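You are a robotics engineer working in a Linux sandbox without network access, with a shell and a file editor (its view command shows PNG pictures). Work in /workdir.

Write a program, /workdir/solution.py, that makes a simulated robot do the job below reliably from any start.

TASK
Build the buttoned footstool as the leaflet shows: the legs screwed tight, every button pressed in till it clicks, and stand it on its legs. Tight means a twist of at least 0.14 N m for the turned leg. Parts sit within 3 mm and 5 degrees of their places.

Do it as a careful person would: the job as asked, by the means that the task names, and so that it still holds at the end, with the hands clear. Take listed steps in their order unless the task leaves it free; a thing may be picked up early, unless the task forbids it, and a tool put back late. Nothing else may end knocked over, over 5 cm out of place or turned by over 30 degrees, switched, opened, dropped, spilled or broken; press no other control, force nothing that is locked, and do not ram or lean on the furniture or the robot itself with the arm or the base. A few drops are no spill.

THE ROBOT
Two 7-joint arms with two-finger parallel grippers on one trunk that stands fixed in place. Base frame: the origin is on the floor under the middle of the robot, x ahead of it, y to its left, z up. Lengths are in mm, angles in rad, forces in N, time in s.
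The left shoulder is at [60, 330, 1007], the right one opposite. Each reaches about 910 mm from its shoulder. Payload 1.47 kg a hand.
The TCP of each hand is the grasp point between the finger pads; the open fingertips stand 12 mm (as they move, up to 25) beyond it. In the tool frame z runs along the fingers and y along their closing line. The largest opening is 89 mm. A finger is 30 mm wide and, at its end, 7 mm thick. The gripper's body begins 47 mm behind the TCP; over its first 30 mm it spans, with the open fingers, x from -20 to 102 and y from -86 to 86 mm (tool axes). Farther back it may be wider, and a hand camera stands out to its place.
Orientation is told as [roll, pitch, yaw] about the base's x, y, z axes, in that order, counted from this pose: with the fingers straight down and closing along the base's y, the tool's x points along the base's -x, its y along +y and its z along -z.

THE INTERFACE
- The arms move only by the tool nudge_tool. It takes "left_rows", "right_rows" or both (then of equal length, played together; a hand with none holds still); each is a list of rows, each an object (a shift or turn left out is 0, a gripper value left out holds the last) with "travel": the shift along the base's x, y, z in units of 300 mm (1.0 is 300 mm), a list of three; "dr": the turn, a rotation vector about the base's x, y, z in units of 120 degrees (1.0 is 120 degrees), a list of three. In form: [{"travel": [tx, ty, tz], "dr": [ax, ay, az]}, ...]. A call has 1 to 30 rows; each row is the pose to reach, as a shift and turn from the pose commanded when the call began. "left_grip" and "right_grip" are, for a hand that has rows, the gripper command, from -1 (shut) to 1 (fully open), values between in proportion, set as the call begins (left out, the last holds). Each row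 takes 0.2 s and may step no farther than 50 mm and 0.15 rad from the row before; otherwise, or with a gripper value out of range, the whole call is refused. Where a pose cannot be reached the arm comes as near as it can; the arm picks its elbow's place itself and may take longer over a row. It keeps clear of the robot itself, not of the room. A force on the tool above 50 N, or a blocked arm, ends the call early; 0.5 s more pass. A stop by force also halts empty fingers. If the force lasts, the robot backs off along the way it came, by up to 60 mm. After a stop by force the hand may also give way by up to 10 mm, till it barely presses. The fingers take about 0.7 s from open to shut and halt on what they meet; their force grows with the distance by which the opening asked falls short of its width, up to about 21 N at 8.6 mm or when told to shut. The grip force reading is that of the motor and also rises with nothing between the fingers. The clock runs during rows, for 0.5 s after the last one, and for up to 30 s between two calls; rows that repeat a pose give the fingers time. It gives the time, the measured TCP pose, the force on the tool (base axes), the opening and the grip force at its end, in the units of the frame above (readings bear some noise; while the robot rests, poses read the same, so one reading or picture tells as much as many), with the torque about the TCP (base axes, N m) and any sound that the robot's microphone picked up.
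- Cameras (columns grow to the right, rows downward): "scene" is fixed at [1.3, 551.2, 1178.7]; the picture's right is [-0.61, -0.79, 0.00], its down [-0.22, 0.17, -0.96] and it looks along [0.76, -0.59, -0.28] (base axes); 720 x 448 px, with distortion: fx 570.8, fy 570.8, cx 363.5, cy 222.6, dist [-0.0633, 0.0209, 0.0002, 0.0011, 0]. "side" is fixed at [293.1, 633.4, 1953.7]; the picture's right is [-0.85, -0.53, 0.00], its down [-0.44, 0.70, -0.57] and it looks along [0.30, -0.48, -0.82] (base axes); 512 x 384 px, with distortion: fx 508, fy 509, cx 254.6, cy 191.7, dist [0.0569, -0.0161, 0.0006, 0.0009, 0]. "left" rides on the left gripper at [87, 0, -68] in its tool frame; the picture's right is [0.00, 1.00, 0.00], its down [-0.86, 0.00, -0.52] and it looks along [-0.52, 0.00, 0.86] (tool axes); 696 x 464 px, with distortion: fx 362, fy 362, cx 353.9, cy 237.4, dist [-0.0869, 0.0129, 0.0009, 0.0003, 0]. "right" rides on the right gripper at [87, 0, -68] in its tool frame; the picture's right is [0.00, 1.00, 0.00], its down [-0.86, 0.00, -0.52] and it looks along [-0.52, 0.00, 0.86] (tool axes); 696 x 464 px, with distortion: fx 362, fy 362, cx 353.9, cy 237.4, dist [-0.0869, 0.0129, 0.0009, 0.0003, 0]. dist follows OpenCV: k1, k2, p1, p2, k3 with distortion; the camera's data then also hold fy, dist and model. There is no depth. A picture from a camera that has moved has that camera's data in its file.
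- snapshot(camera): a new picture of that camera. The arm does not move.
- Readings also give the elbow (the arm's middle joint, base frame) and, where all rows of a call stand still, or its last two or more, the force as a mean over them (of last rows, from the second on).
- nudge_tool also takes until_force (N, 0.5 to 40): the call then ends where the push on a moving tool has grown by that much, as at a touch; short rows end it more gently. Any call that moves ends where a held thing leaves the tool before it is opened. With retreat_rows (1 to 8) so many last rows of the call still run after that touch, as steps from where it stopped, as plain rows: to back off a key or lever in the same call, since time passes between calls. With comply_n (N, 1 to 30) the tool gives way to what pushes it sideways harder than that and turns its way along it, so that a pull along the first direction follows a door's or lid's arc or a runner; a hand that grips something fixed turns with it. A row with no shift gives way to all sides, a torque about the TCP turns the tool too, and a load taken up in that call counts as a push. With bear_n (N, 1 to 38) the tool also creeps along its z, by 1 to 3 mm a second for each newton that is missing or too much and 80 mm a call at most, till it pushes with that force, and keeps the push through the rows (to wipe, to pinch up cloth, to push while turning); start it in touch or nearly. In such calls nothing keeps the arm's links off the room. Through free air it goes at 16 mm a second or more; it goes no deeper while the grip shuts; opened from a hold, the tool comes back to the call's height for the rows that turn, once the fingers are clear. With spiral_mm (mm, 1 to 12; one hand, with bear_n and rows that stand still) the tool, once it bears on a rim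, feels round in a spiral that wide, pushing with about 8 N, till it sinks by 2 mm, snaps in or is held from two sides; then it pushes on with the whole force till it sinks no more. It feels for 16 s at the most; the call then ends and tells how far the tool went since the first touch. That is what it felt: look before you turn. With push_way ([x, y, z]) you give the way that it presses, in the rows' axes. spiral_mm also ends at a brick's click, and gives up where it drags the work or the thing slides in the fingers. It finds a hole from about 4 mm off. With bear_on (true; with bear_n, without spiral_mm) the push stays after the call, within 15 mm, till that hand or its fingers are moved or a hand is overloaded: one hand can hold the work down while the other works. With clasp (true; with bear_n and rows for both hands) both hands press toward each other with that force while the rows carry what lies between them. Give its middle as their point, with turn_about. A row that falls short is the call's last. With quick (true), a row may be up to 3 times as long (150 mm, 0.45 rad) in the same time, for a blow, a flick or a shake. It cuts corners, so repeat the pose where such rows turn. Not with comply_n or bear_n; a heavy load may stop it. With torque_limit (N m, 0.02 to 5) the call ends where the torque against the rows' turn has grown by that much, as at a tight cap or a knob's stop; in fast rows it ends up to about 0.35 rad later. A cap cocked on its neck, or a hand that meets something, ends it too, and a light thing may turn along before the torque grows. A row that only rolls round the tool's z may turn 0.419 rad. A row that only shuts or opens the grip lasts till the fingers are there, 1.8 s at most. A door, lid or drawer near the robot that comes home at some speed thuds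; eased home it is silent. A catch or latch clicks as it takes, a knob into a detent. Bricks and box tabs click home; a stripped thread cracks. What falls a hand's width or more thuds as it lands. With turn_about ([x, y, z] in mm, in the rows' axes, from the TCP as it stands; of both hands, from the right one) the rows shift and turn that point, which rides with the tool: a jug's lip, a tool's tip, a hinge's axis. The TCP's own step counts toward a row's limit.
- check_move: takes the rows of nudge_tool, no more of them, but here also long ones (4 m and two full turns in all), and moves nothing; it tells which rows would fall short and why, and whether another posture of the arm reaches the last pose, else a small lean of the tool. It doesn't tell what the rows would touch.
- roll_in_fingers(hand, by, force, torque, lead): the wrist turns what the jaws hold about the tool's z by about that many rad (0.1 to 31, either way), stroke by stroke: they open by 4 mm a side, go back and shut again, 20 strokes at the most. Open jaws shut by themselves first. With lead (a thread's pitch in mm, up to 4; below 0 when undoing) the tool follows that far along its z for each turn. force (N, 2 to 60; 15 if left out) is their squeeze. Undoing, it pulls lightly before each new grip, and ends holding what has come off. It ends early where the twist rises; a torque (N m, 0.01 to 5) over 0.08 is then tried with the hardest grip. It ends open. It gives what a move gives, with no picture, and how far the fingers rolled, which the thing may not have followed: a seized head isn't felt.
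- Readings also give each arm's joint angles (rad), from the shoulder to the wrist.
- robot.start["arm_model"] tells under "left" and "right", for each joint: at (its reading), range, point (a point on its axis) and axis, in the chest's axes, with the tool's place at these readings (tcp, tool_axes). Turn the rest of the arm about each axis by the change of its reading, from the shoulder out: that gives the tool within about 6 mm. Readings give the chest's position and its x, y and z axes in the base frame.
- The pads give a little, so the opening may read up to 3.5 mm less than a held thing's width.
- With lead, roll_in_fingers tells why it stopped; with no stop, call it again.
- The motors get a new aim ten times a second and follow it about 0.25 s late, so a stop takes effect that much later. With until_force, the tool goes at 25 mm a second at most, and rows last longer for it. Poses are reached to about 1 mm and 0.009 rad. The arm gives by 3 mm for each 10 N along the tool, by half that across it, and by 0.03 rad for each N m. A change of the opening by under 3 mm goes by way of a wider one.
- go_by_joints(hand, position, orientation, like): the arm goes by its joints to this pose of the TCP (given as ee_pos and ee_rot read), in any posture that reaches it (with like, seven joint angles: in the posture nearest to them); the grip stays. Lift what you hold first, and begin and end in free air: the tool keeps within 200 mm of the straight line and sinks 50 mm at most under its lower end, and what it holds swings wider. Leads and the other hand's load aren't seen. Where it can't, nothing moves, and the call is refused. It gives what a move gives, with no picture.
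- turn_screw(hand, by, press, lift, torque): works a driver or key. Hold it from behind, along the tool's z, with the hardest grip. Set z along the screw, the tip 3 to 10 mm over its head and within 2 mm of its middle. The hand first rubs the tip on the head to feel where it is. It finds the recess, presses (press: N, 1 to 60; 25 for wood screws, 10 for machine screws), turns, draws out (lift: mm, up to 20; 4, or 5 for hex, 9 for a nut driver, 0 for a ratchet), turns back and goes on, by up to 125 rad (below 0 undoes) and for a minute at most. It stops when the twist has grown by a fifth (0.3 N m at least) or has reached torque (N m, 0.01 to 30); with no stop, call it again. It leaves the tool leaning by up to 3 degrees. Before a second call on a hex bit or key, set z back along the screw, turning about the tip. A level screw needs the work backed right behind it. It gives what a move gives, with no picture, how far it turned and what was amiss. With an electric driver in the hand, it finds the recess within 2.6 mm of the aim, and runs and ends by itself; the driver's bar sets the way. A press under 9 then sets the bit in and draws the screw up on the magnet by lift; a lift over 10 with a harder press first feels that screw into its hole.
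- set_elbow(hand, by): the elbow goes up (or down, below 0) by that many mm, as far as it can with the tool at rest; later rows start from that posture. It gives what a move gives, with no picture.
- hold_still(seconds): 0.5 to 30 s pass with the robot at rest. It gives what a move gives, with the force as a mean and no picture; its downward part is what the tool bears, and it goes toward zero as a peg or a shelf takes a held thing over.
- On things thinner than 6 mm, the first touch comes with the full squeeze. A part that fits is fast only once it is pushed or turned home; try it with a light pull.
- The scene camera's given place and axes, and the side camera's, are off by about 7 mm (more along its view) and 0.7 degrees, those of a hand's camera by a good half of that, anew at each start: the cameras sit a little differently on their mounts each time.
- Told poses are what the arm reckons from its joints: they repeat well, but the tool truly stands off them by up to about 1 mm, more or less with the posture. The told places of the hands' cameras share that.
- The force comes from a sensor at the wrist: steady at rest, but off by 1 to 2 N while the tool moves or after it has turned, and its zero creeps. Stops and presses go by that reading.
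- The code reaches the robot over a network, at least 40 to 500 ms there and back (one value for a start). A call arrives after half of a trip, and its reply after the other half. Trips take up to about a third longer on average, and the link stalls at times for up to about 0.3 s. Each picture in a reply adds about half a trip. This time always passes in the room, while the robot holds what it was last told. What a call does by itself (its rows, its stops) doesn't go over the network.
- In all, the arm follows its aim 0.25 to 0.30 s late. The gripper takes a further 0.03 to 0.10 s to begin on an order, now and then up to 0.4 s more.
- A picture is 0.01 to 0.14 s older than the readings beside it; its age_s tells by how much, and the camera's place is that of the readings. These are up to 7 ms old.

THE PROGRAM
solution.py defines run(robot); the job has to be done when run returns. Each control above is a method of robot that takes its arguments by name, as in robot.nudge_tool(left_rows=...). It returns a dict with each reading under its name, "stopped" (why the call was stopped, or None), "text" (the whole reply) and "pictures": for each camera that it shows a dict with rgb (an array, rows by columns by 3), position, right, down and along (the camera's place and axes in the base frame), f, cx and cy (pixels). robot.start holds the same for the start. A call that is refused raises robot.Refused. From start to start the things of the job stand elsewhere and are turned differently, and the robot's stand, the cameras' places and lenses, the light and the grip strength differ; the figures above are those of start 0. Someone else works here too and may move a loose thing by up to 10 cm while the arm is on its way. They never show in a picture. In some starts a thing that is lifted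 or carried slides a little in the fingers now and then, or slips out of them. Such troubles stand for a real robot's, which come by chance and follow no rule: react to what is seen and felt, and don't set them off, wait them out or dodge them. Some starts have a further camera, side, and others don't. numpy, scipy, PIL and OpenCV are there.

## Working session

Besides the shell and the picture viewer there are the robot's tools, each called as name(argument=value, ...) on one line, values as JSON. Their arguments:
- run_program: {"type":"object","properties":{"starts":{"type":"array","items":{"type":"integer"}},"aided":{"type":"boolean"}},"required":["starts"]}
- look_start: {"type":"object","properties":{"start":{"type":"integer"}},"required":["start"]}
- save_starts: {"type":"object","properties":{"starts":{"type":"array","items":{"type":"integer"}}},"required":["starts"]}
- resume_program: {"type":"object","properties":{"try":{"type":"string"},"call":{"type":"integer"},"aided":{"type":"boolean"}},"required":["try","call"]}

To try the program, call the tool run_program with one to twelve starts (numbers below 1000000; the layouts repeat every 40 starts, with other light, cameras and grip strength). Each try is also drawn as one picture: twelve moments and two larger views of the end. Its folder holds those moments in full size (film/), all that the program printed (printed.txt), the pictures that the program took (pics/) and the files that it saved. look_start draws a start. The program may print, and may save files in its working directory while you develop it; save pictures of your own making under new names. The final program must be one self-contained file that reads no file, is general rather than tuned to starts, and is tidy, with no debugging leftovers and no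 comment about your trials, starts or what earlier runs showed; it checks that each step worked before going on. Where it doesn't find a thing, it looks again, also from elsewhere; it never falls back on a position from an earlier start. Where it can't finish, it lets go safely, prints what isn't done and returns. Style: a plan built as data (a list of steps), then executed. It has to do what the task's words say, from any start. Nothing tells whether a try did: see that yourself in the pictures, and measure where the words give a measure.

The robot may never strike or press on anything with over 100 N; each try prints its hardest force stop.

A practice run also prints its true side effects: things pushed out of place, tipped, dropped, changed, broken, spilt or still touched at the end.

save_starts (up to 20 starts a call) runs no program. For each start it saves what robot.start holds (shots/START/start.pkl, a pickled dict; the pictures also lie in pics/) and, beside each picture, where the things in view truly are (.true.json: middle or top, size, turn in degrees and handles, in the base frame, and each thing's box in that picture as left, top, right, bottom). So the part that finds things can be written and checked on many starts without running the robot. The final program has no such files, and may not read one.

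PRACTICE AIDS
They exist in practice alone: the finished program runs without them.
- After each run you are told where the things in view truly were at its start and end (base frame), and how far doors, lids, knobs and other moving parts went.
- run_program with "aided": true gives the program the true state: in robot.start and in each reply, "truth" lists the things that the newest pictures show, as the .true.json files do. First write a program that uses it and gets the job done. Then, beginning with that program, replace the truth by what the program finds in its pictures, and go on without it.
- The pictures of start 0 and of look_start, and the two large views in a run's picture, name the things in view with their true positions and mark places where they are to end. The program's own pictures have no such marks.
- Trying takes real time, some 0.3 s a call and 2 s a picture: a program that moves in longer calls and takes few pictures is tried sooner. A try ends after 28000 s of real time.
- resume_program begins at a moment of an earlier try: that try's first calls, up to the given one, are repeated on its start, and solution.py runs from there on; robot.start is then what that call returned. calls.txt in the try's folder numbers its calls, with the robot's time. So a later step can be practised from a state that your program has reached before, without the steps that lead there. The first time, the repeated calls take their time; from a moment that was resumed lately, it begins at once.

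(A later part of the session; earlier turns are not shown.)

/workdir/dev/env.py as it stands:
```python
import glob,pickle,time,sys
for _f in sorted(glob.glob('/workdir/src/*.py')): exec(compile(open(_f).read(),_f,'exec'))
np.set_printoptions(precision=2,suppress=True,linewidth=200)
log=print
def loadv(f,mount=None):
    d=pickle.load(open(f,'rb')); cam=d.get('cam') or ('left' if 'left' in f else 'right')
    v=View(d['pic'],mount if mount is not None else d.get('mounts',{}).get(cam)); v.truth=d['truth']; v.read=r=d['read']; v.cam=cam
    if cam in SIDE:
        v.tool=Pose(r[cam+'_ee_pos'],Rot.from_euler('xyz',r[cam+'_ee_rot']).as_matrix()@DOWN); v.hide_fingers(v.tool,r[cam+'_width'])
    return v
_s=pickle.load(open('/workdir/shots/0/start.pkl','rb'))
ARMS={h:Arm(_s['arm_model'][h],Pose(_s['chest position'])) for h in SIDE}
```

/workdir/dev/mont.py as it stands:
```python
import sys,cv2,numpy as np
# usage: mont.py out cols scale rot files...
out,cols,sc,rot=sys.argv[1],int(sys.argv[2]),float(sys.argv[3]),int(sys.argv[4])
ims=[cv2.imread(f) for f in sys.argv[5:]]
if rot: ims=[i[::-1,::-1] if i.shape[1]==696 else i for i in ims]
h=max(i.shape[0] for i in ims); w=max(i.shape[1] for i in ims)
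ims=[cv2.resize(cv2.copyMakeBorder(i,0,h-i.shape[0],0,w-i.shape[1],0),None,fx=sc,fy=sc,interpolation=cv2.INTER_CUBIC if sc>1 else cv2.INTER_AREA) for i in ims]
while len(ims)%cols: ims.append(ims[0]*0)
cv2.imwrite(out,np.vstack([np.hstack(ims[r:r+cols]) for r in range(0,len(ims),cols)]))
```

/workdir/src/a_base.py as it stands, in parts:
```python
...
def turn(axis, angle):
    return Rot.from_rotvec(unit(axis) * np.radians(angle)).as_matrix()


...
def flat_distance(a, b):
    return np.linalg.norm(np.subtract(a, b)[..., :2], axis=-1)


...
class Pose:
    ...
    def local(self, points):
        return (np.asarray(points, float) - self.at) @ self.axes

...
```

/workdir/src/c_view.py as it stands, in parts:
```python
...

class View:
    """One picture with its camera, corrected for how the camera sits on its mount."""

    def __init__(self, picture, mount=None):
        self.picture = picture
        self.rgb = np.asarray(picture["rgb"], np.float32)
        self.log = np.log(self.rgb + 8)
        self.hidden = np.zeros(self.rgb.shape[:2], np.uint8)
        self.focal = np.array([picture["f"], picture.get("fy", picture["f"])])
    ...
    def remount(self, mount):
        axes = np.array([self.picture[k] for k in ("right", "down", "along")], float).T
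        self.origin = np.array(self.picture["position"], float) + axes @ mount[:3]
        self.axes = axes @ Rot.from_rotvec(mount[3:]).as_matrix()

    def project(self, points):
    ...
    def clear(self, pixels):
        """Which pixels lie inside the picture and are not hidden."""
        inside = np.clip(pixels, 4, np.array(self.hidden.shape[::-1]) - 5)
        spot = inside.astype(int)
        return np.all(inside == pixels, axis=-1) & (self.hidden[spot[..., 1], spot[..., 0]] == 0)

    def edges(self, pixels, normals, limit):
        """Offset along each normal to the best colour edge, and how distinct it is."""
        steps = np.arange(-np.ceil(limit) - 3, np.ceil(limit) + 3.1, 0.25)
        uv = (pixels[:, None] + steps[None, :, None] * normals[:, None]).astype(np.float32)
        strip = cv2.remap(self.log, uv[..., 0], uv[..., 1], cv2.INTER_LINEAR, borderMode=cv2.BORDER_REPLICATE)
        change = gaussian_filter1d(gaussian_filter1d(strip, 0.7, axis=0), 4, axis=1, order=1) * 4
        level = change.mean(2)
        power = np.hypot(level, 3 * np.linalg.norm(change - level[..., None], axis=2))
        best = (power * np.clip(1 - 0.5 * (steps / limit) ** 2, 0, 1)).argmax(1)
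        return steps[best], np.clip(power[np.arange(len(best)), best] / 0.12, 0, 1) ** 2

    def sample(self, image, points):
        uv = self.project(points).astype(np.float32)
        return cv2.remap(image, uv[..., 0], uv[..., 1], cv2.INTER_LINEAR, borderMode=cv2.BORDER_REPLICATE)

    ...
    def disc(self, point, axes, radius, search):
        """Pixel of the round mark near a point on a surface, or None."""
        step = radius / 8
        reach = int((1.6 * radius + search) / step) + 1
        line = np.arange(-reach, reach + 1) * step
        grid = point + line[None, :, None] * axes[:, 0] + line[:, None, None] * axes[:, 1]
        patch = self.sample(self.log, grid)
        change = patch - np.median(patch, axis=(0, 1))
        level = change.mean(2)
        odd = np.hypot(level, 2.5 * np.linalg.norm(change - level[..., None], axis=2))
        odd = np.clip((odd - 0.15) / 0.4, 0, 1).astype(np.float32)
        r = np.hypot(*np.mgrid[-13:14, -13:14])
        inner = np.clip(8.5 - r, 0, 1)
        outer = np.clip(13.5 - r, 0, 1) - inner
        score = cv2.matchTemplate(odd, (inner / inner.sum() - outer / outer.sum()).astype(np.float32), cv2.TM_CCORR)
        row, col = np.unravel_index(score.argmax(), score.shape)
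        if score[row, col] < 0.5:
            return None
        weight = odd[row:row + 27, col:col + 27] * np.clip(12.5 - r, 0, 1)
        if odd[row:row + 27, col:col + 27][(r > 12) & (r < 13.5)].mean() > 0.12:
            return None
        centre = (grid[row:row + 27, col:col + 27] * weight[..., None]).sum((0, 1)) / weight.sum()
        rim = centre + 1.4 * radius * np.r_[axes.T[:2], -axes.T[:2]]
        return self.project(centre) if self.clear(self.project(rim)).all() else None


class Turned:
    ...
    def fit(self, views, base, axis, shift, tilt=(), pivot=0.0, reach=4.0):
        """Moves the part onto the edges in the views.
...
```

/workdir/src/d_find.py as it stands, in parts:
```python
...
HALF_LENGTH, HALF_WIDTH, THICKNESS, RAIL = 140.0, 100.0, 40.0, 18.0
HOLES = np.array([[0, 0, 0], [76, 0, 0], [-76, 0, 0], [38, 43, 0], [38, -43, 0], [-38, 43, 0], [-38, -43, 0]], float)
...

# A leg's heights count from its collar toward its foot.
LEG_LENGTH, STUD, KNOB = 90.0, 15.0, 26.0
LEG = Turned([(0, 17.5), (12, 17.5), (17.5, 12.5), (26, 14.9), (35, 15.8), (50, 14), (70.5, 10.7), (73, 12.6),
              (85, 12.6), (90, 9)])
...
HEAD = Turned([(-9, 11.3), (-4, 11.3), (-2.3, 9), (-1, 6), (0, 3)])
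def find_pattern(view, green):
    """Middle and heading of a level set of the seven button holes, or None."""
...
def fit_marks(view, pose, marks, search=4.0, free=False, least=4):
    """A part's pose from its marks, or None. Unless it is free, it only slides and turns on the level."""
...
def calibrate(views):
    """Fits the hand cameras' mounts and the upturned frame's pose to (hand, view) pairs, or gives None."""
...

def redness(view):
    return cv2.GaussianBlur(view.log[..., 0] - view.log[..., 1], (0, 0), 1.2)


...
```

View /workdir/my/m1.png

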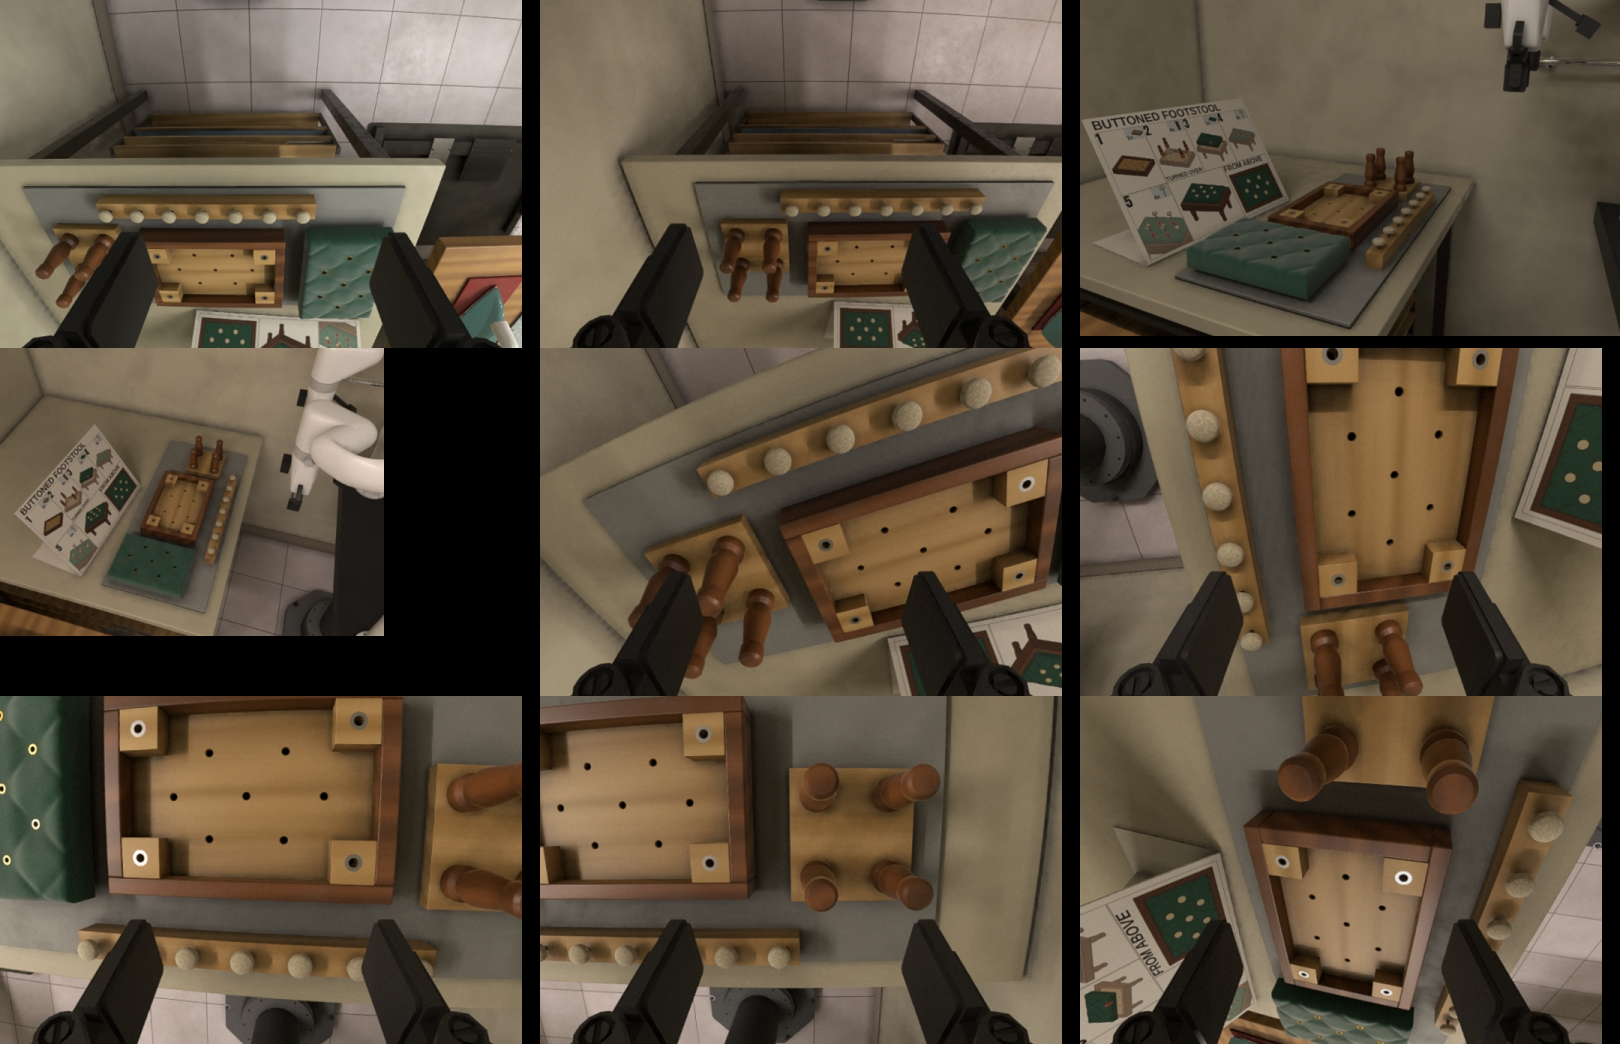

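```bash
cd /workdir && python3 - <<'EOF'
s=open('src/d_find.py').read()
a=s.index('def redness(view)')
s=s[:a]+'''def tint(view, channel):
    """How much stronger a colour channel is than the next one."""
    return cv2.GaussianBlur(view.log[..., channel] - view.log[..., channel + 1], (0, 0), 1.2)


def level_grid(middle, step):
    xs, ys = np.meshgrid(np.arange(-280, 250, step), np.arange(-450, 450, step), indexing="ij")
    return middle + xs[..., None] * X + ys[..., None] * Y


def ring_vote(views, masks, grid, rings):
    """For each place of a grid: how much of the (height, radius) rings about it lies in the views' masks."""
    hits, looks = np.zeros(grid.shape[:2]), np.zeros(grid.shape[:2])
    for view, mask in zip(views, masks):
        for height, radius in rings:
            for way in (X, Y, -X, -Y):
                points = grid + height * Z + radius * way
                seen = view.clear(view.project(points))
                hits += seen * view.sample(mask.astype(np.float32), points)
                looks += seen
    return cv2.GaussianBlur(hits / np.maximum(looks, 6 * len(rings)), (0, 0), 1)


def peaks(grid, score, least, apart):
    """The best places of a scored grid, some way apart."""
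    score = score.copy()
    for _ in range(16):
        if score.max() < least:
            return
        place = grid[np.unravel_index(score.argmax(), score.shape)]
        score[flat_distance(grid, place) < apart] = 0
        yield place


def find_legs(views, frame):
    """The collars of the legs that stand beside the frame."""
    grid = level_grid(frame.at - 22 * Z, 2.5)
    score = ring_vote(views, [tint(view, 0) > 0.3 for view in views], grid, ((8, 14), (35, 13), (60, 10), (84, 10)))
    score[np.all(np.abs(frame.local(grid)[..., :2]) < [HALF_LENGTH + 15, HALF_WIDTH + 15], axis=-1)] = 0
    fits = [LEG.fit(views, place, Z, np.diag([5, 5, 0.2]), reach=5) for place in peaks(grid, score, 0.7, 40)]
    return [base for base, _, share in sorted(fits, key=lambda fit: -fit[2]) if share > 0.6]


def find_buttons(views, frame):
    """The tops of the buttons that stand beside the frame."""
    grid = level_grid(frame.at + 10 * Z, 2.5)
    pale = [(tint(view, 1) < 0.34) & (tint(view, 1) > 0.13) & (np.abs(tint(view, 0) - 0.08) < 0.12) for view in views]
    wood = [tint(view, 1) > 0.34 for view in views]
    score = ring_vote(views, pale, grid, ((-1, 3), (-3, 8))) * np.minimum(3 * ring_vote(views, wood, grid, ((-20, 28),)), 1)
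    fits = [HEAD.fit(views, place, Z, np.diag([4, 4, 0.2]), reach=4) for place in peaks(grid, score, 0.5, 25)]
    log([(top.round(1).tolist(), round(share, 2)) for top, _, share in fits])
    return [top for top, _, share in sorted(fits, key=lambda fit: -fit[2]) if share > 0.6]


def find_pad(views):
    """The pad's pose, with its origin at the middle eyelet, or None."""
    for view in views:
        pattern = find_pattern(view, green=True)
        pad = pattern and fit_marks(view, pattern, EYELETS, least=6)
        if pad:
            return pad
    return None


'''
s=s.replace("\n# A leg's heights","EYELETS = [(hole, 5.5) for hole in HOLES]\n\n# A leg's heights")
open('src/d_find.py','w').write(s)
EOF
cat > dev/t6.py <<'EOF'
exec(open('dev/env.py').read())
sets=[sorted(glob.glob(f'runs/008_start{s}/v*.pkl'))[:10] for s in (0,1,5,12)]+[sorted(glob.glob(f'runs/007_start{s}/[lr]*[0-5].pkl')) for s in (2,6,10,15)]
for fs in sets:
    vs=[loadv(f,np.zeros(6)) for f in fs]
    r=calibrate([(v.cam,v) for v in vs])
    if not r: print('nocal',fs[0]); continue
    frame,m=r
    for v in vs: v.remount(m[v.cam])
    t=time.time()
    b=find_buttons(vs,frame)
    T={(t['name'],tuple(t['centre'])) for v in vs for t in v.truth}
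    tb=np.array([c for n,c in T if 'button' in n])
    print(fs[0],len(b),[flat_distance(tb,x).min().round(1) for x in b],time.time()-t)
    print('   pad',[c for n,c in T if 'pad' in n],[ (lambda p: p and p.at.round(1).tolist())(find_pad([v])) for v in vs if v.cam=='left'],[bool(find_pattern(v,True)) for v in vs if v.cam=='left'])
EOF
python3 dev/t6.py;  python3 dev/mont.py my/m1.png 3 0.75 0 $(ls runs/008_start1/pics/*.png | sed -n '10,15p')
```

```text
[([847.7, -68.3, 821.0], np.float64(0.28)), ([847.3, -105.0, 821.0], np.float64(0.24)), ([578.6, -141.5, 821.0], np.float64(0.8)), ([581.3, 136.9, 821.0], np.float64(0.96)), ([579.1, -86.6, 821.1], np.float64(0.87)), ([580.5, 25.4, 821.0], np.float64(0.91)), ([579.8, -30.6, 821.0], np.float64(0.93)), ([581.1, 81.2, 821.0], np.float64(0.92)), ([848.4, -43.3, 821.0], np.float64(0.25)), ([848.9, -17.9, 821.0], np.float64(0.22)), ([849.3, 28.3, 821.0], np.float64(0.23)), ([849.3, 68.0, 821.0], np.float64(0.26)), ([581.9, 192.7, 821.0], np.float64(0.85)), ([557.5, -157.0, 821.0], np.float64(0.29)), ([658.7, -299.5, 821.0], np.float64(0.28)), ([849.5, 105.6, 821.0], np.float64(0.27))]
runs/008_start0/v003.pkl 7 [np.float64(1.2), np.float64(1.0), np.float64(0.8), np.float64(0.8), np.float64(1.3), np.float64(1.3), np.float64(0.8)] 1.9807231426239014
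   pad [(755.0, 285.0, 799.0)] [None, None, None, [754.1, 284.5, 818.0], None] [False, False, False, True, False]
[([664.1, -327.1, 819.3], np.float64(0.2)), ([579.6, 117.2, 819.3], np.float64(0.93)), ([580.3, -50.8, 819.3], np.float64(0.9)), ([579.3, 173.6, 819.3], np.float64(0.85)), ([850.1, -104.2, 819.2], np.float64(0.24)), ([579.9, 61.3, 819.3], np.float64(0.92)), ([580.9, -163.2, 819.3], np.float64(0.89)), ([580.1, 5.3, 819.3], np.float64(0.95)), ([580.3, -106.7, 819.3], np.float64(0.89)), ([850.1, -65.7, 819.2], np.float64(0.25)), ([850.4, -126.5, 819.2], np.float64(0.2)), ([850.3, -40.7, 819.3], np.float64(0.27)), ([850.2, 5.6, 819.3], np.float64(0.26)), ([850.2, 30.2, 819.3], np.float64(0.26)), ([849.6, 101.4, 819.2], np.float64(0.3)), ([849.1, 128.2, 819.3], np.float64(0.32))]
runs/008_start1/v003.pkl 7 [np.float64(1.7), np.float64(1.9), np.float64(1.7), np.float64(1.8), np.float64(2.2), np.float64(1.9), np.float64(1.6)] 1.9401423931121826
   pad [(751.0, 268.0, 799.0)] [None, None, None, [750.8, 267.6, 817.4], None] [False, False, False, True, False]
[([576.3, -21.2, 820.6], np.float64(0.94)), ([578.6, -77.2, 820.7], np.float64(0.88)), ([573.8, 34.7, 820.6], np.float64(0.9)), ([581.3, -133.0, 820.6], np.float64(0.87)), ([568.7, 146.8, 820.6], np.float64(0.84)), ([571.4, 90.5, 820.6], np.float64(0.88)), ([583.8, -189.0, 820.5], np.float64(0.87)), ([849.3, -107.7, 820.5], np.float64(0.26)), ([848.1, -70.3, 820.5], np.float64(0.26)), ([851.0, -139.3, 820.5], np.float64(0.27)), ([560.6, -159.9, 820.6], np.float64(0.18)), ([847.6, -46.5, 820.5], np.float64(0.24)), ([556.5, -60.5, 820.6], np.float64(0.21)), ([673.9, -354.8, 820.6], np.float64(0.24)), ([558.0, -101.2, 820.6], np.float64(0.22)), ([554.0, -2.2, 820.5], np.float64(0.21))]
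runs/008_start5/v003.pkl 7 [np.float64(0.3), np.float64(0.3), np.float64(0.4), np.float64(0.6), np.float64(0.2), np.float64(0.3), np.float64(0.3)] 2.0259222984313965
   pad [(736.0, 247.0, 799.0)] [None, None, None, [736.0, 248.1, 820.0], None] [False, False, False, True, False]
[([650.6, -304.5, 819.3], np.float64(0.12)), ([565.1, -129.6, 819.3], np.float64(0.81)), ([568.0, -17.6, 819.4], np.float64(0.93)), ([773.4, -303.7, 819.3], np.float64(0.11)), ([566.5, -73.5, 819.4], np.float64(0.88)), ([569.3, 38.4, 819.4], np.float64(0.9)), ([695.6, -272.4, 819.3], np.float64(0.1)), ([720.7, -317.7, 819.3], np.float64(0.16)), ([669.3, -264.1, 819.3], np.float64(0.43)), ([735.7, -341.6, 819.3], np.float64(0.0)), ([570.6, 94.4, 819.4], np.float64(0.89)), ([701.5, 457.6, 819.3], np.float64(0.18)), ([743.1, -313.2, 819.3], np.float64(0.2)), ([785.1, 139.4, 819.3], np.float64(0.49)), ([663.6, 145.1, 819.3], np.float64(0.48)), ([623.9, -267.9, 819.3], np.float64(0.22))]
runs/008_start12/v003.pkl 5 [np.float64(1.1), np.float64(1.4), np.float64(0.9), np.float64(1.6), np.float64(1.3)] 1.851818561553955
   pad [(746.0, 295.0, 799.0)] [None, None, None, [747.0, 295.2, 816.6], None] [False, False, False, True, False]
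[([561.3, -18.9, 819.4], np.float64(0.94)), ([562.1, -74.9, 819.4], np.float64(0.93)), ([560.7, 37.0, 819.4], np.float64(0.9)), ([652.1, -362.6, 819.3], np.float64(0.25)), ([562.6, -130.8, 819.4], np.float64(0.92)), ([714.7, -366.5, 819.3], np.float64(0.22)), ([560.2, 92.9, 819.4], np.float64(0.87)), ([691.6, -330.9, 819.3], np.float64(0.33)), ([699.1, -343.8, 819.3], np.float64(0.3)), ([559.4, 148.0, 819.2], np.float64(0.87)), ([572.5, -180.1, 819.3], np.float64(0.25)), ([662.1, -382.9, 819.3], np.float64(0.09)), ([894.6, 334.5, 819.3], np.float64(0.06)), ([919.6, 348.6, 819.3], np.float64(0.29)), ([762.5, -360.8, 819.3], np.float64(0.24)), ([637.5, -339.7, 819.3], np.float64(0.2))]
runs/007_start2/left0.pkl 6 [np.float64(0.3), np.float64(0.2), np.float64(0.5), np.float64(0.3), np.float64(1.1), np.float64(0.2)] 2.2871921062469482
   pad [(729.0, 245.0, 799.0)] [None, None, None, [728.3, 244.1, 815.5], None, None] [True, False, False, True, False, False]
[([697.7, -351.5, 818.7], np.float64(0.11)), ([640.4, -359.5, 818.7], np.float64(0.16)), ([683.9, -330.9, 818.7], np.float64(0.34)), ([568.7, 99.2, 818.7], np.float64(0.83)), ([567.2, 43.3, 818.7], np.float64(0.9)), ([564.2, -68.3, 818.7], np.float64(0.94)), ([562.3, -124.2, 818.7], np.float64(0.93)), ([565.7, -12.5, 818.7], np.float64(0.96)), ([560.6, -180.2, 818.7], np.float64(0.87)), ([757.0, -269.2, 818.7], np.float64(0.26)), ([708.8, -374.7, 818.7], np.float64(0.12)), ([848.2, -118.3, 818.7], np.float64(0.04)), ([570.4, 155.3, 818.7], np.float64(0.92)), ([848.8, -142.9, 818.7], np.float64(0.01)), ([650.9, -376.2, 818.7], np.float64(0.09)), ([672.2, -408.0, 818.7], np.float64(0.07))]
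runs/007_start6/left0.pkl 7 [np.float64(1.8), np.float64(1.4), np.float64(1.5), np.float64(1.4), np.float64(1.2), np.float64(1.0), np.float64(1.7)] 2.5197134017944336
   pad [(743.0, 243.0, 799.0)] [None, None, None, [744.3, 242.7, 816.6], None, None] [False, False, False, True, False, False]
[([864.5, -107.5, 819.0], np.float64(0.03)), ([657.5, -351.8, 819.0], np.float64(0.24)), ([586.8, 111.8, 819.0], np.float64(0.92)), ([580.9, -0.1, 819.0], np.float64(0.96)), ([577.9, -56.1, 819.0], np.float64(0.98)), ([583.9, 55.8, 819.0], np.float64(0.94)), ([574.7, -111.9, 819.0], np.float64(0.96)), ([861.4, -145.3, 819.0], np.float64(0.05)), ([856.7, 107.5, 819.0], np.float64(0.32)), ([870.1, 68.0, 819.0], np.float64(0.12)), ([572.2, -168.0, 819.0], np.float64(0.87)), ([869.9, -27.6, 819.0], np.float64(0.08)), ([871.6, 28.8, 819.0], np.float64(0.1)), ([716.0, -368.5, 819.0], np.float64(0.04)), ([846.3, -88.9, 819.0], np.float64(0.31)), ([848.5, -47.3, 819.0], np.float64(0.29))]
runs/007_start10/left0.pkl 6 [np.float64(1.5), np.float64(1.0), np.float64(1.6), np.float64(1.6), np.float64(1.7), np.float64(1.0)] 2.640129566192627
   pad [(767.0, 252.0, 799.0)] [None, None, None, [766.3, 251.8, 816.5], None, None] [False, False, False, True, False, False]
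[([654.0, -374.0, 820.6], np.float64(0.18)), ([862.9, -170.8, 820.6], np.float64(0.06)), ([583.5, -25.9, 820.7], np.float64(0.78)), ([589.9, 85.8, 820.6], np.float64(0.79)), ([586.7, 30.0, 820.7], np.float64(0.79)), ([580.3, -81.9, 820.7], np.float64(0.81)), ([714.1, -375.2, 820.6], np.float64(0.18)), ([577.4, -137.9, 820.6], np.float64(0.88)), ([866.6, -145.3, 820.6], np.float64(0.06)), ([854.2, -20.1, 820.6], np.float64(0.29)), ([857.7, 41.5, 820.6], np.float64(0.23)), ([855.9, 10.0, 820.6], np.float64(0.24)), ([696.8, -346.3, 820.6], np.float64(0.36)), ([592.4, 141.4, 820.6], np.float64(0.78)), ([852.8, -43.3, 820.6], np.float64(0.32)), ([565.6, -188.8, 820.6], np.float64(0.17))]
runs/007_start15/left0.pkl 6 [np.float64(1.6), np.float64(1.8), np.float64(1.3), np.float64(1.1), np.float64(1.7), np.float64(1.5)] 2.457566738128662
   pad [(770.0, 225.0, 799.0)] [None, None, None, [770.8, 229.0, 818.4], None, None] [False, False, True, True, False, False]
```

View /workdir/my/m1.png

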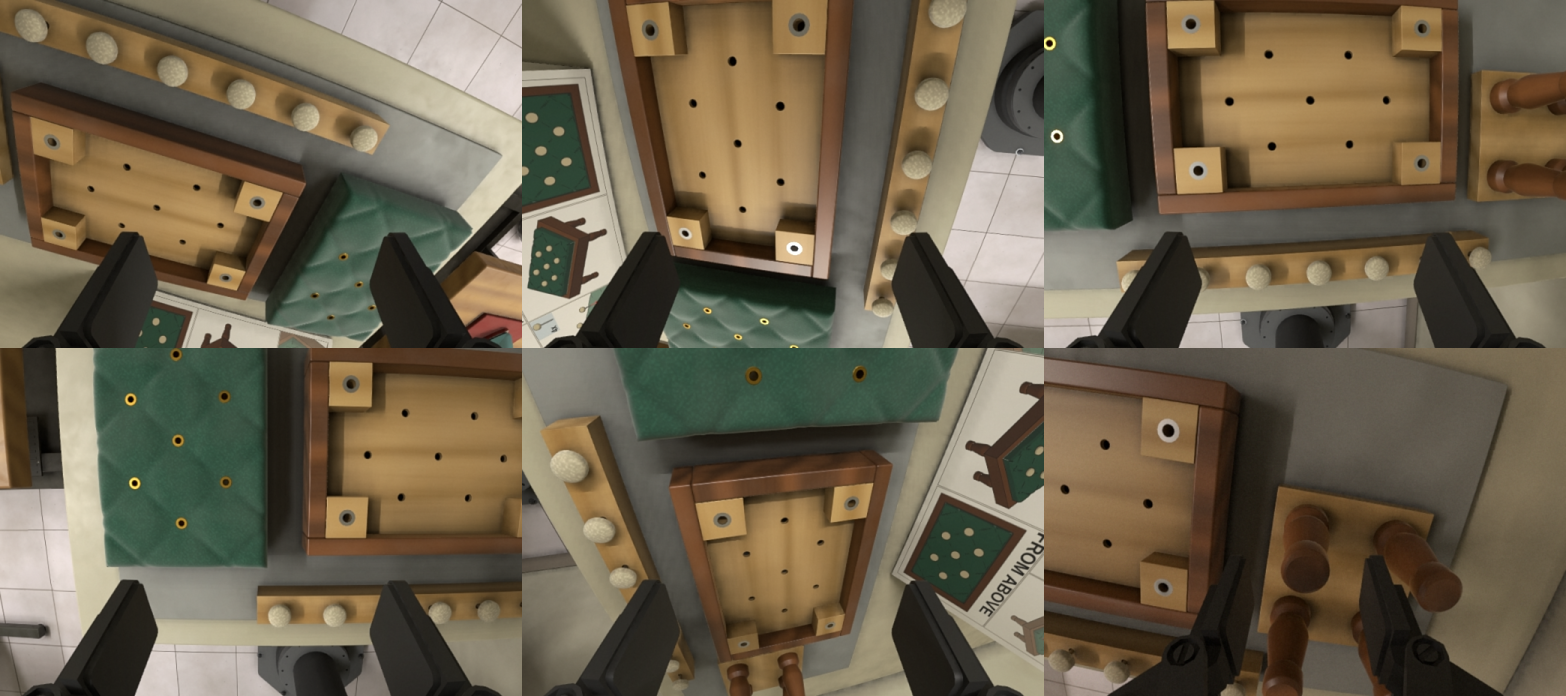

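```bash
cd /workdir && python3 - <<'EOF'
s=open('src/d_find.py').read()
a=s.index('def tint(view'); b=s.index('def find_pad')
s=s[:a]+'''def level_grid(middle, step=2.5):
    xs, ys = np.meshgrid(np.arange(-280, 250, step), np.arange(-450, 450, step), indexing="ij")
    return middle + xs[..., None] * X + ys[..., None] * Y


def peaks(grid, score, least, apart):
    """The best places of a scored grid, some way apart."""
    score = score.copy()
    for _ in range(16):
        if score.max() < least:
            return
        place = grid[np.unravel_index(score.argmax(), score.shape)]
        score[flat_distance(grid, place) < apart] = 0
        yield place


def find_legs(views, frame):
    """The collars of the legs that stand beside the frame."""
    grid = level_grid(frame.at - 22 * Z)
    hits, looks = np.zeros(grid.shape[:2]), np.zeros(grid.shape[:2])
    for view in views:
        dark_wood = (cv2.GaussianBlur(view.log[..., 0] - view.log[..., 1], (0, 0), 1.2) > 0.3).astype(np.float32)
        for height, radius in ((8, 14), (35, 13), (60, 10), (84, 10)):
            for way in (X, Y, -X, -Y):
                points = grid + height * Z + radius * way
                seen = view.clear(view.project(points))
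                hits += seen * view.sample(dark_wood, points)
                looks += seen
    score = cv2.GaussianBlur(hits / np.maximum(looks, 24), (0, 0), 1)
    score[np.all(np.abs(frame.local(grid)[..., :2]) < [HALF_LENGTH + 15, HALF_WIDTH + 15], axis=-1)] = 0
    fits = [LEG.fit(views, place, Z, np.diag([5, 5, 0.2]), reach=5) for place in peaks(grid, score, 0.7, 40)]
    return [base for base, _, share in sorted(fits, key=lambda fit: -fit[2]) if share > 0.6]


def find_buttons(views, frame):
    """The tops of the buttons that stand beside the frame: discs paler than all round them."""
    grid = level_grid(frame.at + 5 * Z)
    hits, looks = np.zeros(grid.shape[:2]), np.zeros(grid.shape[:2])
    for view in views:
        pale = cv2.GaussianBlur(view.sample(view.log[..., 2].copy(), grid), (0, 0), 1.2)
        around = np.max([np.roll(pale, np.round(7 * turn(Z, angle)[:2, 0]).astype(int), (0, 1))
                         for angle in range(0, 360, 45)], axis=0)
        seen = view.clear(view.project(grid))
        hits += seen * np.clip(pale - around, 0, 0.2) / 0.2
        looks += seen
    score = cv2.GaussianBlur(hits / np.maximum(looks, 3), (0, 0), 1.5)
    fits = [HEAD.fit(views, place + 5 * Z, Z, np.diag([4, 4, 0.2]), reach=4) for place in peaks(grid, score, 0.2, 25)]
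    log([(round(float(score.ravel()[flat_distance(grid, top).argmin()]), 2), round(float(share), 2)) for top, _, share in fits])
    return [top for top, _, share in sorted(fits, key=lambda fit: -fit[2]) if share > 0.65]


'''+s[b:]
open('src/d_find.py','w').write(s)
EOF
python3 dev/t6.py | grep -v pad | sed 's/np.float64//g'
```

```text
[(0.48, 0.93), (0.41, 0.96), (0.29, 0.92), (0.34, 0.91), (0.33, 0.85), (0.29, 0.28), (0.28, 0.8), (0.23, 0.15), (0.23, 0.28), (0.19, 0.27), (0.21, 0.47)]
runs/008_start0/v003.pkl 6 [(1.2), (1.0), (0.8), (0.8), (1.3), (0.8)] 0.8377969264984131
[(0.21, 0.35), (0.45, 0.94), (0.5, 0.9), (0.41, 0.93), (0.4, 0.89), (0.19, 0.25), (0.4, 0.89), (0.39, 0.92), (0.33, 0.2), (0.18, 0.3), (0.29, 0.23), (0.27, 0.1), (0.23, 0.18), (0.15, 0.22), (0.02, 0.36), (0.19, 0.29)]
runs/008_start1/v003.pkl 6 [(1.7), (1.9), (1.7), (1.8), (2.2), (1.8)] 1.1277737617492676
[(0.54, 0.94), (0.36, 0.84), (0.36, 0.9), (0.29, 0.88), (0.36, 0.88), (0.39, 0.86), (0.28, 0.87), (0.24, 0.39), (0.18, 0.22), (0.17, 0.18), (0.19, 0.17), (0.2, 0.11), (0.2, 0.26)]
runs/008_start5/v003.pkl 7 [(0.3), (0.3), (0.4), (0.6), (0.1), (0.2), (0.3)] 1.0219550132751465
[(0.55, 0.93), (0.27, 0.28), (0.44, 0.3), (0.35, 0.81), (0.35, 0.88), (0.32, 0.78), (0.27, 0.89), (0.33, 0.89), (0.28, 0.26), (0.23, 0.15), (0.24, 0.23), (0.22, 0.26)]
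runs/008_start12/v003.pkl 6 [(1.1), (0.9), (1.4), (1.6), (1.2), (1.3)] 0.9733750820159912
[(0.5, 0.33), (0.55, 0.33), (0.49, 0.28), (0.57, 0.94), (0.47, 0.86), (0.5, 0.91), (0.52, 0.92), (0.45, 0.92), (0.42, 0.92), (0.35, 0.88), (0.35, 0.24), (0.36, 0.32), (0.23, 0.08), (0.23, 0.39), (0.2, 0.13), (0.2, 0.15)]
runs/007_start2/left0.pkl 7 [(0.3), (0.2), (0.7), (0.5), (0.3), (1.0), (0.2)] 1.2879438400268555
[(0.51, 0.96), (0.6, 0.93), (0.4, 0.91), (0.5, 0.94), (0.41, 0.84), (0.44, 0.87), (0.32, 0.91), (0.27, 0.19), (0.22, 0.14), (0.23, 0.14), (0.22, 0.12), (0.22, 0.26), (0.11, 0.15), (0.19, 0.18), (0.21, 0.23), (0.11, 0.44)]
runs/007_start6/left0.pkl 7 [(1.8), (1.4), (1.5), (1.4), (1.2), (1.0), (1.7)] 1.489652156829834
[(0.7, 0.98), (0.65, 0.96), (0.58, 0.96), (0.46, 0.94), (0.42, 0.93), (0.45, 0.87), (0.33, 0.92), (0.13, 0.39), (0.22, 0.23), (0.25, 0.48), (0.24, 0.09), (0.2, 0.23), (0.22, 0.14), (0.17, 0.32)]
runs/007_start10/left0.pkl 7 [(1.5), (1.0), (1.6), (1.6), (1.7), (1.7), (1.0)] 1.256723403930664
[(0.66, 0.81), (0.55, 0.79), (0.49, 0.88), (0.37, 0.77), (0.47, 0.36), (0.41, 0.8), (0.26, 0.35), (0.38, 0.87), (0.33, 0.76), (0.31, 0.16), (0.22, 0.13), (0.22, 0.4), (0.13, 0.46), (0.2, 0.23), (0.17, 0.37)]
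runs/007_start15/left0.pkl 7 [(1.6), (1.6), (1.8), (1.1), (1.5), (1.2), (1.6)] 1.4011907577514648
```

```bash
cd /workdir && python3 - <<'EOF'
s=open('src/d_find.py').read()
a=s.index('def find_buttons'); b=s.index('def find_pad')
s=s[:a]+'''def find_buttons(views, frame):
    """The tops of the buttons that stand beside the frame: places with a colour edge all round them."""
    grid = level_grid(frame.at + 4 * Z, 2)
    hits, looks = np.zeros(grid.shape[:2]), np.zeros(grid.shape[:2])
    for view in views:
        patch = cv2.GaussianBlur(view.sample(view.log, grid), (0, 0), 0.7)
        seen = view.clear(view.project(grid))
        for angle in range(0, 360, 30):
            inner, outer = (np.roll(patch, np.round(cells * turn(Z, angle)[:2, 0]).astype(int), (0, 1)) for cells in (4, 7.3))
            hits += seen * np.clip(contrast(inner - outer) / 0.15 - 0.5, 0, 1) / 12
        looks += seen
    score = hits / np.maximum(looks, 3)
    score = cv2.GaussianBlur(score, (0, 0), 1) - cv2.GaussianBlur(score, (0, 0), 6)
    fits = [HEAD.fit(views, place + 6 * Z, Z, np.diag([4, 4, 0.2]), reach=4) for place in peaks(grid, score, 0.15, 25)]
    log([(round(float(score.ravel()[flat_distance(grid, top).argmin()]), 2), round(float(share), 2)) for top, _, share in fits])
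    return [top for top, _, share in sorted(fits, key=lambda fit: -fit[2]) if share > 0.65]


'''+s[b:]
open('src/d_find.py','w').write(s)
s=open('src/c_view.py').read()
s=s.replace('''class View:''','''def contrast(change):
    """The size of a change in log colour; hue counts for more than brightness, which shadows change too."""
    level = change.mean(-1)
    return np.hypot(level, 2.75 * np.linalg.norm(change - level[..., None], axis=-1))


class View:''',1)
s=s.replace('''        level = change.mean(2)
        power = np.hypot(level, 3 * np.linalg.norm(change - level[..., None], axis=2))
''','''        power = contrast(change)
''')
s=s.replace('''        change = patch - np.median(patch, axis=(0, 1))
        level = change.mean(2)
        odd = np.hypot(level, 2.5 * np.linalg.norm(change - level[..., None], axis=2))
        odd = np.clip((odd - 0.15) / 0.4, 0, 1).astype(np.float32)
''','''        odd = np.clip((contrast(patch - np.median(patch, axis=(0, 1))) - 0.15) / 0.4, 0, 1).astype(np.float32)
''')
open('src/c_view.py','w').write(s)
EOF
python3 dev/t6.py | grep -v pad | sed 's/np.float64//g'
```

```text
[(0.28, 0.12), (0.35, 0.93), (0.32, 0.9), (0.33, 0.9), (0.32, 0.96), (0.3, 0.84), (0.14, 0.26), (0.29, 0.86), (0.12, 0.28), (0.29, 0.28), (0.14, 0.31), (0.28, 0.79), (0.27, 0.42), (-0.02, 0.26), (0.22, 0.34), (0.25, 0.37)]
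runs/008_start0/v003.pkl 7 [(1.2), (1.0), (0.8), (0.8), (1.3), (1.3), (0.8)] 1.755413293838501
[(0.2, 0.3), (0.14, 0.26), (0.33, 0.89), (0.31, 0.93), (0.31, 0.95), (0.05, 0.33), (0.3, 0.9), (0.08, 0.2), (0.28, 0.89), (0.27, 0.84), (0.07, 0.23), (0.29, 0.89), (0.24, 0.54), (0.27, 0.31), (0.26, 0.31), (0.25, 0.29)]
runs/008_start1/v003.pkl 7 [(1.7), (1.9), (1.7), (1.8), (2.2), (1.8), (1.5)] 1.7580268383026123
[(0.13, 0.22), (0.33, 0.94), (0.21, 0.28), (0.14, 0.27), (0.11, 0.27), (0.32, 0.87), (0.3, 0.9), (0.3, 0.88), (0.31, 0.88), (0.28, 0.48), (0.28, 0.84), (0.12, 0.22), (0.12, 0.19), (0.26, 0.86), (0.2, 0.28), (0.2, 0.31)]
runs/008_start5/v003.pkl 7 [(0.3), (0.3), (0.4), (0.6), (0.1), (0.3), (0.3)] 1.8430676460266113
[(0.1, 0.44), (0.17, 0.26), (0.29, 0.92), (0.27, 0.33), (0.25, 0.22), (0.28, 0.89), (0.17, 0.22), (-0.0, 0.39), (0.26, 0.89), (0.27, 0.88), (0.08, 0.28), (0.1, 0.3), (0.27, 0.44), (0.25, 0.83), (0.24, 0.38), (-0.06, 0.41)]
runs/008_start12/v003.pkl 5 [(1.1), (0.9), (1.4), (1.6), (1.7)] 1.6142137050628662
[(0.32, 0.87), (0.33, 0.92), (0.32, 0.93), (0.28, 0.89), (0.3, 0.94), (0.17, 0.33), (0.15, 0.26), (0.29, 0.91), (0.27, 0.86), (0.26, 0.28), (0.25, 0.49), (0.16, 0.22), (0.26, 0.46), (0.15, 0.22), (0.16, 0.34), (0.25, 0.6)]
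runs/007_start2/left0.pkl 7 [(0.3), (0.1), (0.4), (0.7), (0.3), (1.0), (0.2)] 2.040942430496216
[(0.36, 0.92), (0.32, 0.95), (0.3, 0.9), (0.16, 0.27), (0.33, 0.95), (0.07, 0.28), (0.25, 0.5), (0.24, 0.9), (0.1, 0.21), (0.27, 0.87), (0.1, 0.34), (0.07, 0.26), (0.25, 0.84), (0.23, 0.35), (0.1, 0.21), (0.25, 0.19)]
runs/007_start6/left0.pkl 7 [(1.8), (1.4), (1.5), (1.4), (1.2), (1.0), (1.7)] 2.076754570007324
[(0.37, 0.98), (0.36, 0.96), (0.34, 0.92), (0.14, 0.23), (0.1, 0.2), (0.33, 0.93), (0.33, 0.96), (0.32, 0.45), (0.16, 0.21), (0.14, 0.31), (0.31, 0.87), (0.11, 0.24), (0.08, 0.25), (0.26, 0.93), (0.22, 0.3), (0.23, 0.33)]
runs/007_start10/left0.pkl 7 [(1.5), (1.0), (1.6), (1.6), (1.7), (1.7), (1.0)] 2.1359899044036865
[(0.34, 0.76), (0.34, 0.81), (0.3, 0.76), (0.31, 0.88), (0.06, 0.29), (0.14, 0.26), (0.27, 0.77), (-0.01, 0.37), (0.12, 0.25), (0.16, 0.26), (0.29, 0.87), (0.28, 0.49), (0.26, 0.8), (0.22, 0.33), (0.23, 0.3), (0.13, 0.24)]
runs/007_start15/left0.pkl 7 [(1.6), (1.6), (1.7), (1.1), (1.6), (1.3), (1.5)] 2.1239373683929443
```

```bash
cd /workdir && python3 - <<'EOF'
s=open('src/d_find.py').read()
a=s.index('def find_buttons'); b=s.index('def find_pad')
s=s[:a]+'''def find_buttons(views, frame):
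    """The tops of the buttons that stand beside the frame: plain discs with a colour edge all round them."""
    grid = level_grid(frame.at + 4 * Z, 2)
    hits, looks = np.zeros(grid.shape[:2]), np.zeros(grid.shape[:2])
    for view in views:
        patch = cv2.GaussianBlur(view.sample(view.log, grid), (0, 0), 0.7)
        seen = view.clear(view.project(grid))
        inner, outer = (np.array([np.roll(patch, np.round(cells * turn(Z, angle)[:2, 0]).astype(int), (0, 1))
                                  for angle in range(0, 360, 30)]) for cells in (4, 7.3))
        rim = np.clip(contrast(inner - outer) / 0.15 - 0.5, 0, 1).mean(0)
        plain = (inner[..., 0] - inner[..., 2]).std(0) < 0.08
        pale = np.abs((inner[..., 0] - inner[..., 1]).mean(0) - 0.08) < 0.2
        hits += seen * plain * pale * rim ** 3
        looks += seen
    score = cv2.GaussianBlur(hits / np.maximum(looks, 3), (0, 0), 1)
    fits = [HEAD.fit(views, place + 6 * Z, Z, np.diag([4, 4, 0.2]), reach=4) for place in peaks(grid, score, 0.2, 25)]
    log([(round(float(score.ravel()[flat_distance(grid, top).argmin()]), 2), round(float(share), 2)) for top, _, share in fits])
    return [top for top, _, share in sorted(fits, key=lambda fit: -fit[2]) if share > 0.65]


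'''+s[b:]
open('src/d_find.py','w').write(s)
EOF
python3 dev/t6.py | grep -v pad | sed 's/np.float64//g'
```

```text
[(0.68, 0.93), (0.68, 0.96), (0.68, 0.9), (0.66, 0.9), (0.59, 0.86), (0.53, 0.84), (0.52, 0.8), (0.24, 0.4), (0.16, 0.46), (0.31, 0.34), (0.28, 0.45), (0.24, 0.43), (0.25, 0.34), (0.27, 0.56), (0.23, 0.36), (0.26, 0.29)]
runs/008_start0/v003.pkl 7 [(1.2), (1.0), (0.8), (0.8), (1.3), (1.3), (0.8)] 2.1225507259368896
[(0.67, 0.93), (0.69, 0.95), (0.65, 0.89), (0.65, 0.91), (0.57, 0.89), (0.5, 0.84), (0.53, 0.89), (0.39, 0.36), (0.31, 0.37), (0.3, 0.27), (0.18, 0.45), (0.28, 0.31), (0.27, 0.29), (0.18, 0.44), (0.21, 0.33), (0.23, 0.54)]
runs/008_start1/v003.pkl 7 [(1.7), (1.9), (1.7), (1.8), (2.2), (1.9), (1.5)] 2.0190367698669434
[(0.69, 0.94), (0.66, 0.9), (0.66, 0.87), (0.63, 0.84), (0.61, 0.88), (0.55, 0.87), (0.54, 0.86), (0.32, 0.31), (0.29, 0.28), (0.37, 0.34), (0.23, 0.47), (0.11, 0.36), (0.25, 0.24), (0.12, 0.42), (0.11, 0.36), (0.28, 0.34)]
runs/008_start5/v003.pkl 7 [(0.3), (0.3), (0.4), (0.6), (0.1), (0.3), (0.3)] 2.0389280319213867
[(0.62, 0.92), (0.58, 0.89), (0.59, 0.89), (0.57, 0.88), (0.52, 0.8), (0.46, 0.78), (0.44, 0.83), (0.26, 0.29), (0.3, 0.28), (0.13, 0.43), (0.22, 0.49), (0.19, 0.24), (0.16, 0.49), (0.12, 0.44), (0.31, 0.31), (0.26, 0.39)]
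runs/008_start12/v003.pkl 7 [(1.1), (0.9), (1.4), (1.6), (1.7), (1.2), (1.3)] 2.0418295860290527
[(0.74, 0.86), (0.7, 0.92), (0.67, 0.94), (0.69, 0.92), (0.64, 0.89), (0.64, 0.86), (0.61, 0.91), (0.36, 0.41), (0.29, 0.43), (0.26, 0.4), (0.26, 0.61), (0.12, 0.46), (0.16, 0.25), (0.27, 0.35), (0.17, 0.32), (0.13, 0.41)]
runs/007_start2/left0.pkl 7 [(0.3), (0.1), (0.4), (0.7), (0.3), (1.0), (0.2)] 2.596323013305664
[(0.72, 0.95), (0.77, 0.92), (0.71, 0.95), (0.66, 0.9), (0.59, 0.9), (0.59, 0.84), (0.6, 0.87), (0.36, 0.42), (0.37, 0.33), (0.25, 0.44), (0.06, 0.54), (0.09, 0.46), (0.25, 0.4), (0.28, 0.36), (0.15, 0.31), (0.27, 0.29)]
runs/007_start6/left0.pkl 7 [(1.8), (1.4), (1.5), (1.4), (1.2), (1.0), (1.7)] 2.5144948959350586
[(0.8, 0.98), (0.79, 0.96), (0.75, 0.93), (0.71, 0.92), (0.69, 0.96), (0.65, 0.87), (0.65, 0.93), (0.23, 0.44), (0.33, 0.48), (0.32, 0.45), (0.23, 0.32), (0.15, 0.35), (0.2, 0.65), (0.1, 0.45), (0.22, 0.42), (0.27, 0.3)]
runs/007_start10/left0.pkl 7 [(1.5), (1.0), (1.6), (1.6), (1.7), (1.7), (1.0)] 2.364396810531616
[(0.75, 0.81), (0.75, 0.79), (0.68, 0.77), (0.67, 0.87), (0.59, 0.76), (0.63, 0.8), (0.58, 0.87), (0.36, 0.45), (0.34, 0.35), (0.32, 0.23), (0.26, 0.31), (0.27, 0.39), (0.12, 0.46), (0.18, 0.37), (0.25, 0.29), (0.26, 0.43)]
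runs/007_start15/left0.pkl 7 [(1.6), (1.6), (1.7), (1.1), (1.5), (1.3), (1.7)] 2.4016528129577637
```

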